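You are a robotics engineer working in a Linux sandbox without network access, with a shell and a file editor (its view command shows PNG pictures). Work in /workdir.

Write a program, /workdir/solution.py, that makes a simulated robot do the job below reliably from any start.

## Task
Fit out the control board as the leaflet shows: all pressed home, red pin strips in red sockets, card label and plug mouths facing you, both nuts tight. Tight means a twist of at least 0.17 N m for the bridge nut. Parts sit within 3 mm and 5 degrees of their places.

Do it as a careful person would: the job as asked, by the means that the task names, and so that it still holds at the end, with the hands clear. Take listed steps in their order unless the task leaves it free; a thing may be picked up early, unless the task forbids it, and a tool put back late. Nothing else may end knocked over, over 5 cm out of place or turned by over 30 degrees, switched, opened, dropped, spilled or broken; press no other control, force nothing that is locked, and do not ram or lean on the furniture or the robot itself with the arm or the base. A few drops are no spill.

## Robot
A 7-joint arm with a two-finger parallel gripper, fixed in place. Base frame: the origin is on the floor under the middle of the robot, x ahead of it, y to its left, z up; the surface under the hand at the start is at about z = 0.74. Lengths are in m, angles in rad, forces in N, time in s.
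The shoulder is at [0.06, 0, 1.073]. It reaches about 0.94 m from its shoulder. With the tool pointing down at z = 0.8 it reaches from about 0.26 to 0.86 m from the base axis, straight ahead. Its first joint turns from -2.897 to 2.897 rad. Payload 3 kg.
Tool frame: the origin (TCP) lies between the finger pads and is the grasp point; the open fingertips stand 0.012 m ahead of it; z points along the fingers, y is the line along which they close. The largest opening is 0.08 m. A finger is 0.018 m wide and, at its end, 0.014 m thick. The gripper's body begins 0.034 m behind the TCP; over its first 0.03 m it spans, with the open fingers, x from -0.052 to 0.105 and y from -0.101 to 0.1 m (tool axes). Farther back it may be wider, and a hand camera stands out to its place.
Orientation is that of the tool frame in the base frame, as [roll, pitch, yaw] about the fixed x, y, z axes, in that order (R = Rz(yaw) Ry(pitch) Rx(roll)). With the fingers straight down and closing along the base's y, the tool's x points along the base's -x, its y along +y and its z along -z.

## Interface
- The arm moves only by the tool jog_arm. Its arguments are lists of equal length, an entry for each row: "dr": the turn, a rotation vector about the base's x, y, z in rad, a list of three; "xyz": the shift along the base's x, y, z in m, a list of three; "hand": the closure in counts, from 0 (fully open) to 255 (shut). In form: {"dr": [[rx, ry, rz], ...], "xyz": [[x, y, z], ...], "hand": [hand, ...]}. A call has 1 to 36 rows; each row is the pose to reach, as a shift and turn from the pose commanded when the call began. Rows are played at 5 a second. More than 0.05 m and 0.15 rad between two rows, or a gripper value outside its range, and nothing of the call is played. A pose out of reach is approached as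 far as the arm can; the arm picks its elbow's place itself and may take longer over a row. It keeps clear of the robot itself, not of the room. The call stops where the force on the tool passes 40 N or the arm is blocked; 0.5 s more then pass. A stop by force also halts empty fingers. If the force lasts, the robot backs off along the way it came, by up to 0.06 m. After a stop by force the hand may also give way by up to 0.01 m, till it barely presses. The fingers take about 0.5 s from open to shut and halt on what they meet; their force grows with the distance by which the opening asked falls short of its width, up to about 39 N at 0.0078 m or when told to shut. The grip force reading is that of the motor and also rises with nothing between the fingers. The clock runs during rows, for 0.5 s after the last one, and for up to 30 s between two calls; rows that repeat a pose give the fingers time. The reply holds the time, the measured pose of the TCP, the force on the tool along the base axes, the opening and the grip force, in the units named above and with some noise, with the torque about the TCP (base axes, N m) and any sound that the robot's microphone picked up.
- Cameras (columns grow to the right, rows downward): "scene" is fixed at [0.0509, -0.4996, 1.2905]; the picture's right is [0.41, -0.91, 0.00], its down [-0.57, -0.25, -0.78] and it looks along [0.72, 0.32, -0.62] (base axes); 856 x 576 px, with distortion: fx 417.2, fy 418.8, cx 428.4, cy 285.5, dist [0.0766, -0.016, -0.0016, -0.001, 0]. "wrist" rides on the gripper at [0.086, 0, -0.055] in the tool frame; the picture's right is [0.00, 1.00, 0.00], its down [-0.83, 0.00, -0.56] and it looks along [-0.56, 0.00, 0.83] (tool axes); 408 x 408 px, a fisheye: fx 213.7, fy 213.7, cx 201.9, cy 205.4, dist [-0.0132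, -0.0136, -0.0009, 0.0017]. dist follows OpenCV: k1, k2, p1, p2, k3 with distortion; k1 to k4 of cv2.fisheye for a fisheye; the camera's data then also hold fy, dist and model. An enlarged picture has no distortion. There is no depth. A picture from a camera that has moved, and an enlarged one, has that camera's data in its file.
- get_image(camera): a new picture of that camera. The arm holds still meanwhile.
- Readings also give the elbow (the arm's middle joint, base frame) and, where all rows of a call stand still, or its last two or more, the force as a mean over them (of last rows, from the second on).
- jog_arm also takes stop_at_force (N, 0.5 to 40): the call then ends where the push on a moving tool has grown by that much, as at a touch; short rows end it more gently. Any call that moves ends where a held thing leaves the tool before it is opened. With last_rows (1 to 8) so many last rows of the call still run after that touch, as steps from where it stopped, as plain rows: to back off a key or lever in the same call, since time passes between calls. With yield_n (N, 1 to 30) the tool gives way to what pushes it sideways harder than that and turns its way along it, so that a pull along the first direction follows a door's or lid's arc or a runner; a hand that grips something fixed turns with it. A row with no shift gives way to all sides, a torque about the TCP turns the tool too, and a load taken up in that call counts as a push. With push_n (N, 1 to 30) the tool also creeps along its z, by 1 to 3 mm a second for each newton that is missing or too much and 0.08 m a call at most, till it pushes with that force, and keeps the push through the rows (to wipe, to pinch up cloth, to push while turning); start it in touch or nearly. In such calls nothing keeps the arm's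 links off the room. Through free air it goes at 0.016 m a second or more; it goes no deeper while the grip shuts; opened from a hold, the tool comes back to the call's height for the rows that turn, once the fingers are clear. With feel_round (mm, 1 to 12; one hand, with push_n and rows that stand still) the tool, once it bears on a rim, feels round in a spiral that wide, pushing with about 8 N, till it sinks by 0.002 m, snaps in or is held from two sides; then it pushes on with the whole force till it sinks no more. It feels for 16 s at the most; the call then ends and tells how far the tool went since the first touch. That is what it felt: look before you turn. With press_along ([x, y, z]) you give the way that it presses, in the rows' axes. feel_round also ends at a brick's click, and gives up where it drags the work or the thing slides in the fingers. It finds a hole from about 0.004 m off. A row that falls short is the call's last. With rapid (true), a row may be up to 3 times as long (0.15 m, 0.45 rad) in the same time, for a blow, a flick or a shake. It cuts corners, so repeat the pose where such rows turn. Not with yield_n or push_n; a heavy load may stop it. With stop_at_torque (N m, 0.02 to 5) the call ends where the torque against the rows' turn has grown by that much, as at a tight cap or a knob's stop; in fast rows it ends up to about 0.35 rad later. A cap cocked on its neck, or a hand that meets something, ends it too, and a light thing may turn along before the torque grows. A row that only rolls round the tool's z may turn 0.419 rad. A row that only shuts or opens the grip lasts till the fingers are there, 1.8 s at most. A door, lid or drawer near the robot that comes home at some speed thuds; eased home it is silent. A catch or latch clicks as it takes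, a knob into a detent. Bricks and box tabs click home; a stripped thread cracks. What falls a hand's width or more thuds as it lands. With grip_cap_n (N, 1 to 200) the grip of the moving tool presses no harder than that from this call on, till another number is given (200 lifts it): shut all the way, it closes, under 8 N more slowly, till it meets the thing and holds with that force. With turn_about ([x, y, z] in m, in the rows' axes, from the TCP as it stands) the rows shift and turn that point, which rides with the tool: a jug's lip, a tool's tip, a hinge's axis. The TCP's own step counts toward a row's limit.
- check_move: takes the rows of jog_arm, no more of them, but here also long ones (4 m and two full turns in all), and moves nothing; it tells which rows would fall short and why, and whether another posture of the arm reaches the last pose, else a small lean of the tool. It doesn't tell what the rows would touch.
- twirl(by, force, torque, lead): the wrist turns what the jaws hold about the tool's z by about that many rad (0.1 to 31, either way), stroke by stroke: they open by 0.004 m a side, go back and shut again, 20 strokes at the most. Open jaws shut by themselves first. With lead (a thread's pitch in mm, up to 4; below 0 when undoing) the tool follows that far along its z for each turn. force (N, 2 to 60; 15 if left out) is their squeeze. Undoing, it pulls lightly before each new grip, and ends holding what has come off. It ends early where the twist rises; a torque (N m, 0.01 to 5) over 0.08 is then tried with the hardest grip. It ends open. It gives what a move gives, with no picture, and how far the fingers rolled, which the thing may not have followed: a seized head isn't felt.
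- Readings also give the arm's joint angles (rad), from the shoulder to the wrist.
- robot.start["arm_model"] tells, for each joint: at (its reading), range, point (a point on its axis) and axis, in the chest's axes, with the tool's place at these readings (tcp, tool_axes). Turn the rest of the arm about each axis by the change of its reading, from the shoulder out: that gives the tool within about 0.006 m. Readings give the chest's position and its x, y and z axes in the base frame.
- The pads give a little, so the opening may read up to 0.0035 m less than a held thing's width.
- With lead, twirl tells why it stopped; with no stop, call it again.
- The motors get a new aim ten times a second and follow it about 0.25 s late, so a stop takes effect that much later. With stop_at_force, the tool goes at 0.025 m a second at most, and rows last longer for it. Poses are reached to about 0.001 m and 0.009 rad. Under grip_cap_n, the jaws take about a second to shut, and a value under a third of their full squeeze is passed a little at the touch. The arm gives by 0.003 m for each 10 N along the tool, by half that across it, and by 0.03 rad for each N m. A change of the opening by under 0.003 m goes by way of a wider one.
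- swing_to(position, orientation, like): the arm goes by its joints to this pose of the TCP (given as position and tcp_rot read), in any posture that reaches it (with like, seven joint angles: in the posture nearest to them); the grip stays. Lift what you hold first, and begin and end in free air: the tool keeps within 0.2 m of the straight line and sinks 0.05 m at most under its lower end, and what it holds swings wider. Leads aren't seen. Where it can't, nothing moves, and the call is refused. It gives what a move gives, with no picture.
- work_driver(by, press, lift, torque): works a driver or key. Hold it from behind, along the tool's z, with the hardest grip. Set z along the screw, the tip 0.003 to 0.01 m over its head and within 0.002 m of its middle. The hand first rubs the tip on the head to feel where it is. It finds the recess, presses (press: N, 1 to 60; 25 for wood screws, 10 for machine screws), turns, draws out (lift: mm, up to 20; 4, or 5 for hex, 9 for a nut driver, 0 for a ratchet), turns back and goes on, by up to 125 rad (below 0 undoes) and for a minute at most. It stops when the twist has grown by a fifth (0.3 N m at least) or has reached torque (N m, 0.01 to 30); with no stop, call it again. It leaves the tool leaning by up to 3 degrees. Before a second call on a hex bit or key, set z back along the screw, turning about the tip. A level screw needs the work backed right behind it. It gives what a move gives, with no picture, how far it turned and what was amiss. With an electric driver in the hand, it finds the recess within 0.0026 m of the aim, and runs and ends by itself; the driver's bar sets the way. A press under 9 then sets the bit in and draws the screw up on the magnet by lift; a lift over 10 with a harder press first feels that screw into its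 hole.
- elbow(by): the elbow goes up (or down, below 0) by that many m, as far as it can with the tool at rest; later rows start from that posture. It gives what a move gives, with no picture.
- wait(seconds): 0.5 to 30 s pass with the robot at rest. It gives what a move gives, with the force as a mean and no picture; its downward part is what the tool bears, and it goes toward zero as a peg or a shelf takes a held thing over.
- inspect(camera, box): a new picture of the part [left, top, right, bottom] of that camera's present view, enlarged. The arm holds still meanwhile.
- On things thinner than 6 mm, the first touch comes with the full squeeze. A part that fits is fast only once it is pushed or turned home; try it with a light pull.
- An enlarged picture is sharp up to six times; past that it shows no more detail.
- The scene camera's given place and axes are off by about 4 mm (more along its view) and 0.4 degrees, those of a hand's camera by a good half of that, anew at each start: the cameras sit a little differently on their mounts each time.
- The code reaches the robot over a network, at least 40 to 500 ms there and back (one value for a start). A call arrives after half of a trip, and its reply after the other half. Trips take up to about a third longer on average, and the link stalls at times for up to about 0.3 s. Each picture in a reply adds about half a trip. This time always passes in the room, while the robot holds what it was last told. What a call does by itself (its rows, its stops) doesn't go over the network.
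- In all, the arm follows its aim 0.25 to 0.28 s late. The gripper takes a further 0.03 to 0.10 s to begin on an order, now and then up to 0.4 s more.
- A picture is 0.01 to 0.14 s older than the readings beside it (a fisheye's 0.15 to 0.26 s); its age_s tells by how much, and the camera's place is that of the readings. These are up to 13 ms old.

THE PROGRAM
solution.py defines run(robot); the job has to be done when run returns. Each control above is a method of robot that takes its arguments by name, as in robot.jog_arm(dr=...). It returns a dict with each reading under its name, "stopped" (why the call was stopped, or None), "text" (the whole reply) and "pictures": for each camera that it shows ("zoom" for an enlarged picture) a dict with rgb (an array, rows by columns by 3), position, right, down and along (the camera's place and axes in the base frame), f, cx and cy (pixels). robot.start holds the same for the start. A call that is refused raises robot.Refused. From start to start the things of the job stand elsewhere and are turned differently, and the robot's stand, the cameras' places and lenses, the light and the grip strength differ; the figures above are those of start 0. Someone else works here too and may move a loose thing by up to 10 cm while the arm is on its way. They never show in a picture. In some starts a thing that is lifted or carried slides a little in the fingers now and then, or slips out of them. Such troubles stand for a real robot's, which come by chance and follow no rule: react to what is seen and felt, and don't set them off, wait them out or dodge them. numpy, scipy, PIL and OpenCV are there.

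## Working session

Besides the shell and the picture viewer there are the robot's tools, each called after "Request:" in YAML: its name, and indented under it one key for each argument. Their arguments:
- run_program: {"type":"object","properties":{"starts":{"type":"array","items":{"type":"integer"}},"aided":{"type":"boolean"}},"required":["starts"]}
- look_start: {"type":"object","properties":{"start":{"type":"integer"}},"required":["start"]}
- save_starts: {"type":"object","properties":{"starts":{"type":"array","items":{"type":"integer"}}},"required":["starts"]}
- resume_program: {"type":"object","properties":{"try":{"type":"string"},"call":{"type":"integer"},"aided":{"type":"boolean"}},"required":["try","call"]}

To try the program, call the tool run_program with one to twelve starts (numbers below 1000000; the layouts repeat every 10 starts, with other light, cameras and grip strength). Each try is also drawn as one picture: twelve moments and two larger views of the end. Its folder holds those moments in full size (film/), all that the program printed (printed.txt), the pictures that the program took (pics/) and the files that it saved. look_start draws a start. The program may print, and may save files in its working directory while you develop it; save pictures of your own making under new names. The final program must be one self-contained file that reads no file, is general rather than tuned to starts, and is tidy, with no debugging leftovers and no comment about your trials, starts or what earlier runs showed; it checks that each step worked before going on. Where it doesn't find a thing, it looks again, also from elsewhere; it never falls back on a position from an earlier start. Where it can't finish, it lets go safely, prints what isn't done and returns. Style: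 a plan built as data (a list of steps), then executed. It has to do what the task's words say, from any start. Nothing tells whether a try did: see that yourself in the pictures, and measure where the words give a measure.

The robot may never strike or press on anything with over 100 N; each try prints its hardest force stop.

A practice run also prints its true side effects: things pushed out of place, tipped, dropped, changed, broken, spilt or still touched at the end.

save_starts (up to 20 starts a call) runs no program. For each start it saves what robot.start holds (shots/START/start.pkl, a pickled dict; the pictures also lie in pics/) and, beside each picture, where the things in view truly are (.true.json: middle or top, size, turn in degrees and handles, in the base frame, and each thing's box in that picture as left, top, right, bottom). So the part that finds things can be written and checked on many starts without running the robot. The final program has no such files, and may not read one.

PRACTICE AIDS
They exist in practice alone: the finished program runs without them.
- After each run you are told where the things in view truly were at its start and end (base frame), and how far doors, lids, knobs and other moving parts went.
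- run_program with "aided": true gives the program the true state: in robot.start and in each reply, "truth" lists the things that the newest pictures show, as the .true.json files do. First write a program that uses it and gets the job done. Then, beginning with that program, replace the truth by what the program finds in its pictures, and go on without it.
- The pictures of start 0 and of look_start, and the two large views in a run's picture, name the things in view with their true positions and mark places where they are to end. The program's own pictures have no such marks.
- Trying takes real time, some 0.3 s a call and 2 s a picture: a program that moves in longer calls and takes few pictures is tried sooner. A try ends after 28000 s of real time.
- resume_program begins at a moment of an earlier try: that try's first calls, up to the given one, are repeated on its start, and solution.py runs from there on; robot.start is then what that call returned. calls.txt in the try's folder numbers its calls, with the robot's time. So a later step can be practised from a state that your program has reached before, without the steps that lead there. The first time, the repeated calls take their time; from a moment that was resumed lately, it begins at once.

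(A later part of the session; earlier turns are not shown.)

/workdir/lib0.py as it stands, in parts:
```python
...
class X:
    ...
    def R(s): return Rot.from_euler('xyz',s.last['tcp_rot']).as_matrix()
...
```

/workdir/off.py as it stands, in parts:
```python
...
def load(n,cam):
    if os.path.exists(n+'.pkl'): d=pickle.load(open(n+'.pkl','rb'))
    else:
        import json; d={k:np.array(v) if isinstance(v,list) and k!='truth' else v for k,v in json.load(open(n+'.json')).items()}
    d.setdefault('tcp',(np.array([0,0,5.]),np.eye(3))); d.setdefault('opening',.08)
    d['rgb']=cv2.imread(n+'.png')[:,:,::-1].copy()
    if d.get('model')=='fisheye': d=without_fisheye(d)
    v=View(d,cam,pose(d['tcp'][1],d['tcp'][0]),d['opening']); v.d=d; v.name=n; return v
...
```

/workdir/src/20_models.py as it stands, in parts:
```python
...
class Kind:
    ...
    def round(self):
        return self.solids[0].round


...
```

```bash
cd /workdir && cat exp2.py; cat /tmp/t2.py; cat /tmp/t1.py; ls runs; cat solution.py | tail -40
```

```text
ERR=np.array([2.4,-0.28,0.08,0.05,0.56,0.86,1.06])/1000
def T_(x,y,z,yaw): return pose(turn('z',yaw),(x,y,z))
def G_(z,flip=False,x=0,axis='y',pitch=0):
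    R=np.diag([1.,-1,-1] if flip else [-1.,1,-1])
    if axis=='x': R=turn('z',90)@R
    return pose(R@turn('y',pitch),(x,0,z))
def H(w): return int(round(255*(1-w/0.08)))
def show(s,tag=''):
    r=s.last; print(tag,round(r['clock'],1),np.round(r['position'],4),'F',r.get('mean force',r['ft_force']),'o',r['opening'],r['gripper_force'],(r['stopped'] or '')[:40],{k:v for k,v in r.items() if 'sound' in k or 'hear' in k} or '')
def still(s,n=3,**k): return s.jog(np.zeros((n,3)),**k)
def fingers(w):
    lo=[];hi=[]
    for s in (-1,1):
        for y0,y1,z0,z1,x in((0,14,-6,12,9.5),(8,28,-36,-6,11)):
            ys=sorted([s*(w/2+y0*MM),s*(w/2+y1*MM)]); lo.append([-x*MM,ys[0],z0*MM]); hi.append([x*MM,ys[1],z1*MM])
    return np.array(lo),np.array(hi)
def fit(sh,T,V,axes,spreads=(14,12,10,8,8,6,6,4,4,3,2,2,1.5,1.5)):
    for s in spreads:
        Hh=np.zeros((6,6));g=np.zeros(6); c=apply(T,sh.middle)
        for v in V:
            i,P,a,o,w=edge_terms(sh,T,v,s); J=np.c_[np.cross(P-c,a),a]; Hh+=J.T@(J*w[:,None]); g+=J.T@(w*o)
        T=moved(T,c,axes@np.linalg.solve(axes.T@Hh@axes+1e-3*np.eye(axes.shape[1]),axes.T@g))
    return T
def look(s,P,half,name):
    z=s.zoom(P,half,name); return View(z,ERR,[(pose(s.R,s.p),*fingers(s.last['opening']+0.001))])
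def draw(sh,T,v,name):
    im=(255*(v.rgb/255.)**.65).astype(np.uint8)
    for u in outline(sh,T,v)[2]: cv2.circle(im,tuple(np.round(u*16).astype(int)),12,(255,0,255),-1,cv2.LINE_AA,4)
    Image.fromarray(im).save(name+'_o.png')
def exact(s,W):
    s.line(W[:3,3],W[:3,:3],step=0.02); still(s,2)
    for k in range(2):
        if np.linalg.norm(s.p-W[:3,3])>0.0004: s.line(W[:3,3],W[:3,:3]); still(s,2)
def pick(s,sh,P,G,w,name,lift=None):
    W=P@G; s.hand=H(w+0.012); a=W[:3,2]
    s.reach(W[:3,3]-a*.03+[0,0,.12],W[:3,:3]); s.line(W[:3,3]-a*.03,W[:3,:3]); still(s)
    v=look(s,apply(P,sh.middle),40,name+'_pre'); P=fit(sh,P,[v],np.eye(6)[:,2:5]); draw(sh,P,v,name+'_pre')
    W=P@G; exact(s,W); s.hand=255; still(s,5); show(s,name+' shut')
    Gi=inverse(pose(s.R,s.p))@P
    s.line(s.p+[0,0,.03],step=0.01); show(s,'lifted'); s.line(s.p+[0,0,.11]); still(s); show(s,'up')
    inhand(s,sh,Gi,name+"_held"); Gi[1,3]-=apply(Gi,sh.middle)[1]; return Gi
def inhand(s,sh,Gi,name):
    C=pose(s.R,s.p); P=C@Gi; v=look(s,apply(P,sh.middle),42,name)
    A=np.kron(np.eye(2),s.R)[:,[1,3,4,5]]
    P=fit(sh,P,[v],A,(8,6,6,4,4,3,2,2,1.5,1.5)); draw(sh,P,v,name); G2=inverse(C)@P
    print(name,'shift',np.round((apply(G2,sh.middle)-apply(Gi,sh.middle))*1000,2),'turn',np.round(np.degrees(rotvec(G2[:3,:3]@Gi[:3,:3].T)),1))
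    return G2
def put(s,sh,Gi,S,name,w,fmax=28,pull=True):
    """S: pose with the tips at the socket's top"""
    W=S@inverse(Gi)
    s.reach(W[:3,3]+[0,0,.13],W[:3,:3]); exact(s,shifted(W,[0,0,.008])); Gi=inhand(s,sh,Gi,name+'_over'); W=S@inverse(Gi)
    exact(s,shifted(W,[0,0,.001])); log=[]
    for k in range(26):
        s.jog([[0,0,-0.001]]*3); P=pose(s.R,s.p)@Gi; f=s.last['mean force']
        log.append('%.1f:%.0f'%((P[2,3]-S[2,3])*1000,f[2])+('(%.0f,%.0f)'%tuple(f[:2]) if np.hypot(*f[:2])>1.5 else '')+('*' if 'click' in s.last['text'] else ''))
        if 'click' in s.last['text']: print({k:v for k,v in s.last.items() if k not in('text','pictures','truth','joint angles') and 'chest' not in k})
        if s.last['stopped'] or f[2]>fmax: break
    print(name,' '.join(log)); log=[]
    G2=inhand(s,sh,Gi,name+'_in')
    if pull:
      for k in range(14):
        s.jog([[0,0,0.001]]*3); P=pose(s.R,s.p)@Gi; f=s.last['mean force']; log.append('%.1f:%.1f'%((P[2,3]-S[2,3])*1000,f[2]))
        if f[2]<-2.5: break
      print('out',' '.join(log))
    s.hand=H(w+0.008); still(s,4); s.line(s.p-s.R[:,2]*.03); still(s)
    v=look(s,apply(S,sh.middle)-[0,0,.006],45,name+'_after'); P=fit(sh,shifted(S,[0,0,-.006]),[v],np.eye(6)[:,5:]); draw(sh,P,v,name+'_after'); print('sits at',np.round((P[2,3]-.74)*1000,2))
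    return P
B=T_(.6554,.0121,.74,-86.32)
def tilt(s,name):
    z=s.shot(None); print([ (t['name'],t['centre'],t['yaw'],t['tilt'],t['foot_top_z']) for t in z['truth'] if name in t['name'] and np.hypot(*(np.array(t['centre'])-s.p)[:2])<.05])
def resume(robot):
    robot.start['pictures']=dict(wrist=robot.get_image(camera='wrist')['pictures']['wrist'],scene=robot.get_image(camera='scene')['pictures']['scene'])
    return Y(robot)
def put2(s,sh,Gi,S,name,w,force=18,high=.13):
    W=S@inverse(Gi); D=dict(press_along=[0,0,-1],yield_n=1)
    s.reach(W[:3,3]+[0,0,high],W[:3,:3]); exact(s,shifted(W,[0,0,.005])); inhand(s,sh,Gi,name+'_over'); s.zoom(S[:3,3]+[0,0,.01],30,name+'_scene',cam='scene')
    exact(s,shifted(W,[0,0,.001]))
    for f,n in ((3,10),(force,12),(2,8)):
        still(s,n,push_n=f,**D); show(s,'push%d %.1f'%(f,1000*((pose(s.R,s.p)@Gi)[2,3]-.74)))
    inhand(s,sh,Gi,name+'_in')
    s.hand=H(w+0.008); still(s,4); s.line(s.p-s.R[:,2]*.03); still(s); tilt(s,'')
    v=look(s,apply(S,sh.middle)-[0,0,.006],45,name+'_after'); P=fit(sh,shifted(S,[0,0,-.006]),[v],np.eye(6)[:,5:]); draw(sh,P,v,name+'_after'); print('sits at',np.round((P[2,3]-.74)*1000,2))
    return P
exec(open('/workdir/off.py').read())
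TR=pickle.load(open('truth.pkl','rb')); out={}
for s in map(int,sys.argv[1:]):
    cam=Camera(); t=time.time()
    tiles=[load(f[:-4],cam) for f in sorted(glob.glob(f'runs/008_start{s}/S[0-9][0-9][0-9].png'))]
    wide=[load(f'runs/008_start{s}/S{k}',cam) for k in range(3)]
    cam.cast=colour_cast(tiles)
    table,F=find_fixtures(wide,tiles,.74); t1=time.time()-t
    C=[load(f[:-4],cam) for f in sorted(glob.glob(f'runs/008_start{s}/C*.png'))]
    B=F[BOARD]; B0=B.T.copy(); B.T=fit_camera(cam,BOARD.shape,B.T,C,np.r_[1.4*ROUGH,FINE]); m=match(BOARD.shape,B.T,C)
    for v in tiles+wide: v.correct()
    for k in(DRIVER_TRAY,FITTINGS_TRAY,LEAFLET):
        F[k].T[2,3]+=B.T[2,3]-.74; F[k].T=fit(k.shape,F[k].T,tiles,ROUGH[2:],ON_TABLE)
    br=find_bridge(tiles,list(F.values()),B.T[2,3]); t2=time.time()-t
    print(s,'%.1f %.1f'%(t1,t2),np.round(table.min(0),2),np.round(table.max(0),2),'err',np.round(cam.error*1e3,1),'e%.2f c%.2f'%(m.edges,m.colour),np.round((B.T-B0)[:3,3]*1e3,1))
    print('   ',*['%s %s %.1f;'%(k.name[:6],np.round(t.T[:3,3],4),heading(t.T[:3,0])) for k,t in F.items()])
    tb=[t for t in TR[s] if 'bridge' in t['name']][0]
    print('    bridge e%.2f c%.2f'%(br.edges,br.colour),np.round(apply(br.T,BRIDGE.shape.middle)-tb['centre'],3),round(degrees_between(br.T[:3,2],UP)),tb['tilt'],round(wrapped(heading(br.T[:3,0])-tb['yaw'],180)),[(t['centre'],t['yaw']) for t in TR[s] if t['name']=='control board'])
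    pickle.dump((cam.error,cam.cast,table,{k.name:t.T for k,t in F.items()},br.T),open(f'/tmp/fix{s}.pkl','wb'))
exec(open('/workdir/off.py').read())
cam=Camera(); cam.error=np.load('err0.npy'); cam.cast=np.array([.04,-.12])
ims=[]
for run,n,kind,p in(('004','blue',BLUE_DRIVER,(.473,.019,.751)),('004','gold',GOLD_DRIVER,(.433,.237,.751)),('004','fuse',FUSES[0],(.48,-.031,.742)),('005','plug',PLUG,(.556,-.205,.755)),('005','relay',RELAY,(.441,-.206,.755)),('005','radio',RADIO,(.523,.099,.748)),('006','nut',NUT,(.4785,-.222,.747)),('006','card',CARD,(.581,-.316,.76)),('006','usb',STICK,(.581,-.374,.765))):
    V=[load(f[:-4],cam) for f in sorted(glob.glob(f'runs/{run}_start0/{n}[0-9]*.png'))]
    t=time.time(); kind.sketches; t0=time.time()-t
    for pair in((1,2),(0,-1)):
        W=[V[i] for i in pair]; t=time.time(); P=np.array(p)+[.004,-.003,0]
        G=guesses(kind,[Patch(v,P) for v in W],.7405,6); t1=time.time()-t
        m=best_match(kind,[T for T,_ in G],W,()); t2=time.time()-t
        print(n,'%.2f %.2f %.2f'%(t0,t1,t2),[round(float(s)) for _,s in G],'score %.0f e %.2f c %.2f'%(m.score,m.edges,m.colour),np.round(m.T[:3,3],4),np.round(Rotation.from_matrix(m.T[:3,:3]).as_euler('xyz',degrees=True),1), round(m.score-match(kind.shape,reversed_pose(m.T),W).score))
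        ims+=[draw(v,[(kind.shape,m.T)],crop=(P,.024),size=190) for v in W]
tile(ims,8)
002_start0
003_start0
004_start0
005_start0
006_start0
006_start4
007_start0
007_start2
008_start0
008_start1
008_start2
008_start3
008_start4
008_start5
008_start6
008_start7
008_start8
008_start9
009_start0
010_start0
011_start0
012_start0
013_start0
014_start0
015_start0
016_start0
    return Y(robot)
def put2(s,sh,Gi,S,name,w,force=18,high=.13):
    W=S@inverse(Gi); D=dict(press_along=[0,0,-1],yield_n=1)
    s.reach(W[:3,3]+[0,0,high],W[:3,:3]); exact(s,shifted(W,[0,0,.005])); inhand(s,sh,Gi,name+'_over'); s.zoom(S[:3,3]+[0,0,.01],30,name+'_scene',cam='scene')
    exact(s,shifted(W,[0,0,.001]))
    for f,n in ((3,10),(force,12),(2,8)):
        still(s,n,push_n=f,**D); show(s,'push%d %.1f'%(f,1000*((pose(s.R,s.p)@Gi)[2,3]-.74)))
    inhand(s,sh,Gi,name+'_in')
    s.hand=H(w+0.008); still(s,4); s.line(s.p-s.R[:,2]*.03); still(s); tilt(s,'')
    v=look(s,apply(S,sh.middle)-[0,0,.006],45,name+'_after'); P=fit(sh,shifted(S,[0,0,-.006]),[v],np.eye(6)[:,5:]); draw(sh,P,v,name+'_after'); print('sits at',np.round((P[2,3]-.74)*1000,2))
    return P
def show2(s,tag):
    show(s,tag); print('   ',s.last['moment'],np.round(s.last['joint angles'][6],2),{k:v for k,v in s.last.items() if k in('fingers rolled','strokes')},s.last['stopped'])
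def run(robot):
    s=Y(robot)
    sh=Shape(bridge(),3*MM); P=T_(.5809,.2829,.7545,-90.15); G=G_(.007,flip=True); W=P@G; s.hand=H(.058)
    s.reach(W[:3,3]+[0,0,.03],W[:3,:3]); exact(s,W); s.hand=255; still(s,5); show(s,'shut'); Gi=inverse(pose(s.R,s.p))@P
    for k in range(4): s.line(s.p+[0,0,.03],step=.01); show(s,'up')
    s.shot('bheld')
    if s.last['opening']<.03: return
    S=B@T_(0,.04,.060,0); W=S@inverse(Gi); s.reach(W[:3,3]+[0,0,.1],W[:3,:3]); exact(s,shifted(W,[0,0,.004])); s.shot('bover'); s.zoom(S[:3,3],70,'b_scene',cam='scene')
    s.zoom(apply(S,[0.09,0,0]),40,'bnear');s.zoom(apply(S,[-0.09,0,0]),40,'bfar')
    for k in range(2): still(s,12,push_n=4,yield_n=1); show(s,'push %.1f'%(1000*((pose(s.R,s.p)@Gi)[2,3]-.74)))
    still(s,6,push_n=1,yield_n=1)
    s.hand=H(.056); still(s,4); s.line(s.p+[0,0,.03]); tilt(s,'bridge')
    sh=Shape(nut())
    for n,(xy,side) in enumerate((((.486,-.2206),1),((.535,-.111),-1))):
        Gi=pick(s,sh,T_(*xy,.7405,0),G_(.0175),.024,'nut%d'%n)
        S=B@T_(.106*side,.04,.060,90); W=S@inverse(Gi)
        s.reach(W[:3,3]+[0,0,.1],W[:3,:3]); exact(s,shifted(W,[0,0,.003]))
        still(s,10,push_n=4,yield_n=1); show2(s,'push %.1f'%(1000*((pose(s.R,s.p)@Gi)[2,3]-.74)))
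        for k in range(6):
            s.last=robot.twirl(by=25,force=15,torque=.25+.1*n,lead=1); show2(s,'twirl %.1f'%(1000*((pose(s.R,s.p)@Gi)[2,3]-.74)))
            if s.last['stopped']: break
        s.hand=255; still(s,4); show2(s,'shut'); sg=1
        for k in range(5):
            s.jog(np.zeros((4,3)),np.outer([1,2,2,2],[0,0,-.01])); show2(s,'twist')
            if abs(s.last['moment'][2])>.3: break
        s.hand=H(.034); still(s,3); s.line(s.p+[0,0,.03]); still(s); s.zoom(S[:3,3]-[0,0,.006],55,'nut%d_after'%n); s.zoom(S[:3,3],30,'nut%d_scene'%n,cam='scene')
    s.reach([.6,0,.92],Rdown(0)); z=s.shot('end'); print([t for t in z['truth'] if 'brid' in t['name'] or 'board' in t['name']])
```

View /workdir/start0/pics/000_scene.png

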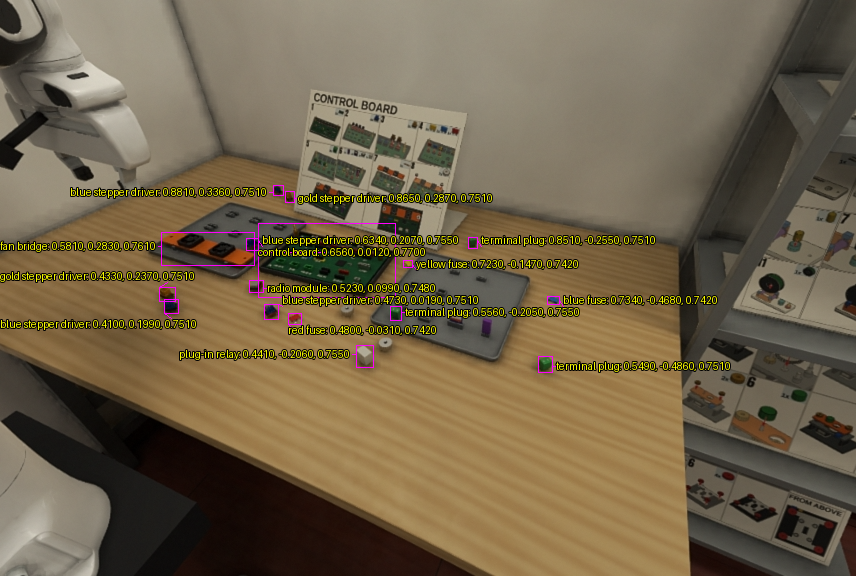

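```bash
cd /workdir && df -h . | tail -1 && du -sh runs && python -c "
import pickle,glob,numpy as np
np.set_printoptions(precision=3,suppress=True,linewidth=150)
for f in sorted(glob.glob('shots/*/start.pkl'))[:10]:
    s=pickle.load(open(f,'rb')); print(f,s['chest position'],np.round(s['chest axes'],3).ravel(),s['position'],s['tcp_rot'])
m=s['arm_model']
for k in m: print(k,np.array(m[k]).tolist())
print({k:v for k,v in s['pictures']['wrist'].items() if k!='rgb'})
"; python - <<'E'
import pickle,glob,numpy as np
from scipy.spatial.transform import Rotation as R
for f in sorted(glob.glob('/workdir/runs/008_start0/C*.pkl')):
    d=pickle.load(open(f,'rb')); print(f[-7:],np.round(d['tcp'][0],3),np.round(R.from_matrix(d['tcp'][1]@np.diag([-1,1,-1])).as_euler('xyz',degrees=True)),round(d['f']))
E
```

```text
/dev/vda        252G  1.8G   80G   3% /
362M	runs
shots/0/start.pkl [-0.0, 0.0, 1.0731] [1. 0. 0. 0. 1. 0. 0. 0. 1.] [0.4048, 0.1805, 1.0138] [-3.142, 0.0, -3.141]
shots/1/start.pkl [-0.0, -0.0, 1.0729] [ 1.  0.  0. -0.  1.  0.  0.  0.  1.] [0.4069, -0.0045, 1.0399] [3.141, 0.0, -3.14]
shots/2/start.pkl [0.0, -0.0001, 1.073] [ 1.  0.  0. -0.  1.  0.  0.  0.  1.] [0.5404, 0.0087, 0.9829] [-3.142, 0.0, -3.14]
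shots/3/start.pkl [-0.0001, -0.0001, 1.0731] [1. 0. 0. 0. 1. 0. 0. 0. 1.] [0.2873, -0.4378, 0.9915] [3.142, 0.0, -3.142]
shots/4/start.pkl [0.0, -0.0, 1.073] [1. 0. 0. 0. 1. 0. 0. 0. 1.] [0.4125, 0.3787, 1.0226] [3.141, 0.0, -3.141]
shots/5/start.pkl [0.0001, 0.0002, 1.073] [1. 0. 0. 0. 1. 0. 0. 0. 1.] [0.4464, 0.0761, 0.9936] [-3.142, 0.0, -3.142]
shots/6/start.pkl [0.0, 0.0001, 1.0731] [ 1.  0.  0. -0.  1.  0.  0.  0.  1.] [0.3919, 0.1219, 1.0698] [3.141, 0.0, -3.142]
shots/7/start.pkl [-0.0001, -0.0, 1.073] [1. 0. 0. 0. 1. 0. 0. 0. 1.] [0.4403, -0.2032, 1.0891] [3.141, 0.0, 3.141]
shots/8/start.pkl [0.0, 0.0002, 1.0729] [1. 0. 0. 0. 1. 0. 0. 0. 1.] [0.3815, 0.1431, 1.0673] [3.141, 0.0, 3.141]
shots/9/start.pkl [-0.0001, 0.0003, 1.0729] [1. 0. 0. 0. 1. 0. 0. 0. 1.] [0.3904, 0.1267, 1.0873] [3.142, 0.0, 3.142]
at [0.37123, -0.62465, -0.00471, 2.62044, -0.00314, 1.14598, 0.36861]
range [[-2.86234, 2.86234], [-1.72788, 1.72788], [-2.86234, 2.86234], [0.10472, 3.03687], [-2.86234, 2.86234], [-0.57596, 3.12414], [-3.64774, 2.07694]]
point [[0.06, 0.0, 0.0], [0.06, 0.0, 0.0], [-0.1122, -0.067, 0.2563], [-0.0497, -0.0431, 0.3046], [0.3084, 0.095, 0.2214], [0.3084, 0.095, 0.2214], [0.3905, 0.1267, 0.1144]]
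axis [[0.0, 0.0, 1.0], [-0.3628, 0.9319, 0.0], [-0.545, -0.2122, 0.8111], [-0.3592, 0.9333, 0.0028], [0.8499, 0.3283, -0.4122], [-0.3604, 0.9328, -0.0001], [-0.0001, -0.0002, -1.0]]
slides [False, False, False, False, False, False, False]
tcp [0.3905, 0.1266, 0.0144]
tool_axes [[-1.0, -0.0001, 0.0001], [-0.0001, 1.0, -0.0002], [-0.0001, -0.0002, -1.0]]
{'position': array([0.305, 0.126, 1.143]), 'right': array([-0.001,  1.   , -0.002]), 'down': array([0.828, 0.002, 0.561]), 'along': array([ 0.561, -0.001, -0.828]), 'f': 213.7, 'cx': 201.9, 'cy': 205.4, 'fy': 213.7, 'dist': array([-0.013, -0.014, -0.001,  0.002]), 'model': 'fisheye', 'age_s': 0.213}
C00.pkl [0.676 0.089 0.836] [ 0. 25. -0.] 943
C01.pkl [0.676 0.089 0.836] [ 0. 25. -0.] 938
C10.pkl [ 0.688 -0.062  0.836] [-0. 25. -0.] 943
C11.pkl [ 0.688 -0.062  0.836] [-0. 25. -0.] 936
C20.pkl [ 0.661 -0.08   0.868] [-0.  5. 90.] 1066
C21.pkl [ 0.661 -0.08   0.868] [-0.  5. 90.] 1062
C30.pkl [0.627 0.012 0.904] [   0.   30. -180.] 758
C31.pkl [0.627 0.012 0.904] [   0.   30. -180.] 761
C40.pkl [0.652 0.105 0.866] [ -0.   5. -90.] 1047
C41.pkl [0.652 0.105 0.866] [ -0.   5. -90.] 1071
```

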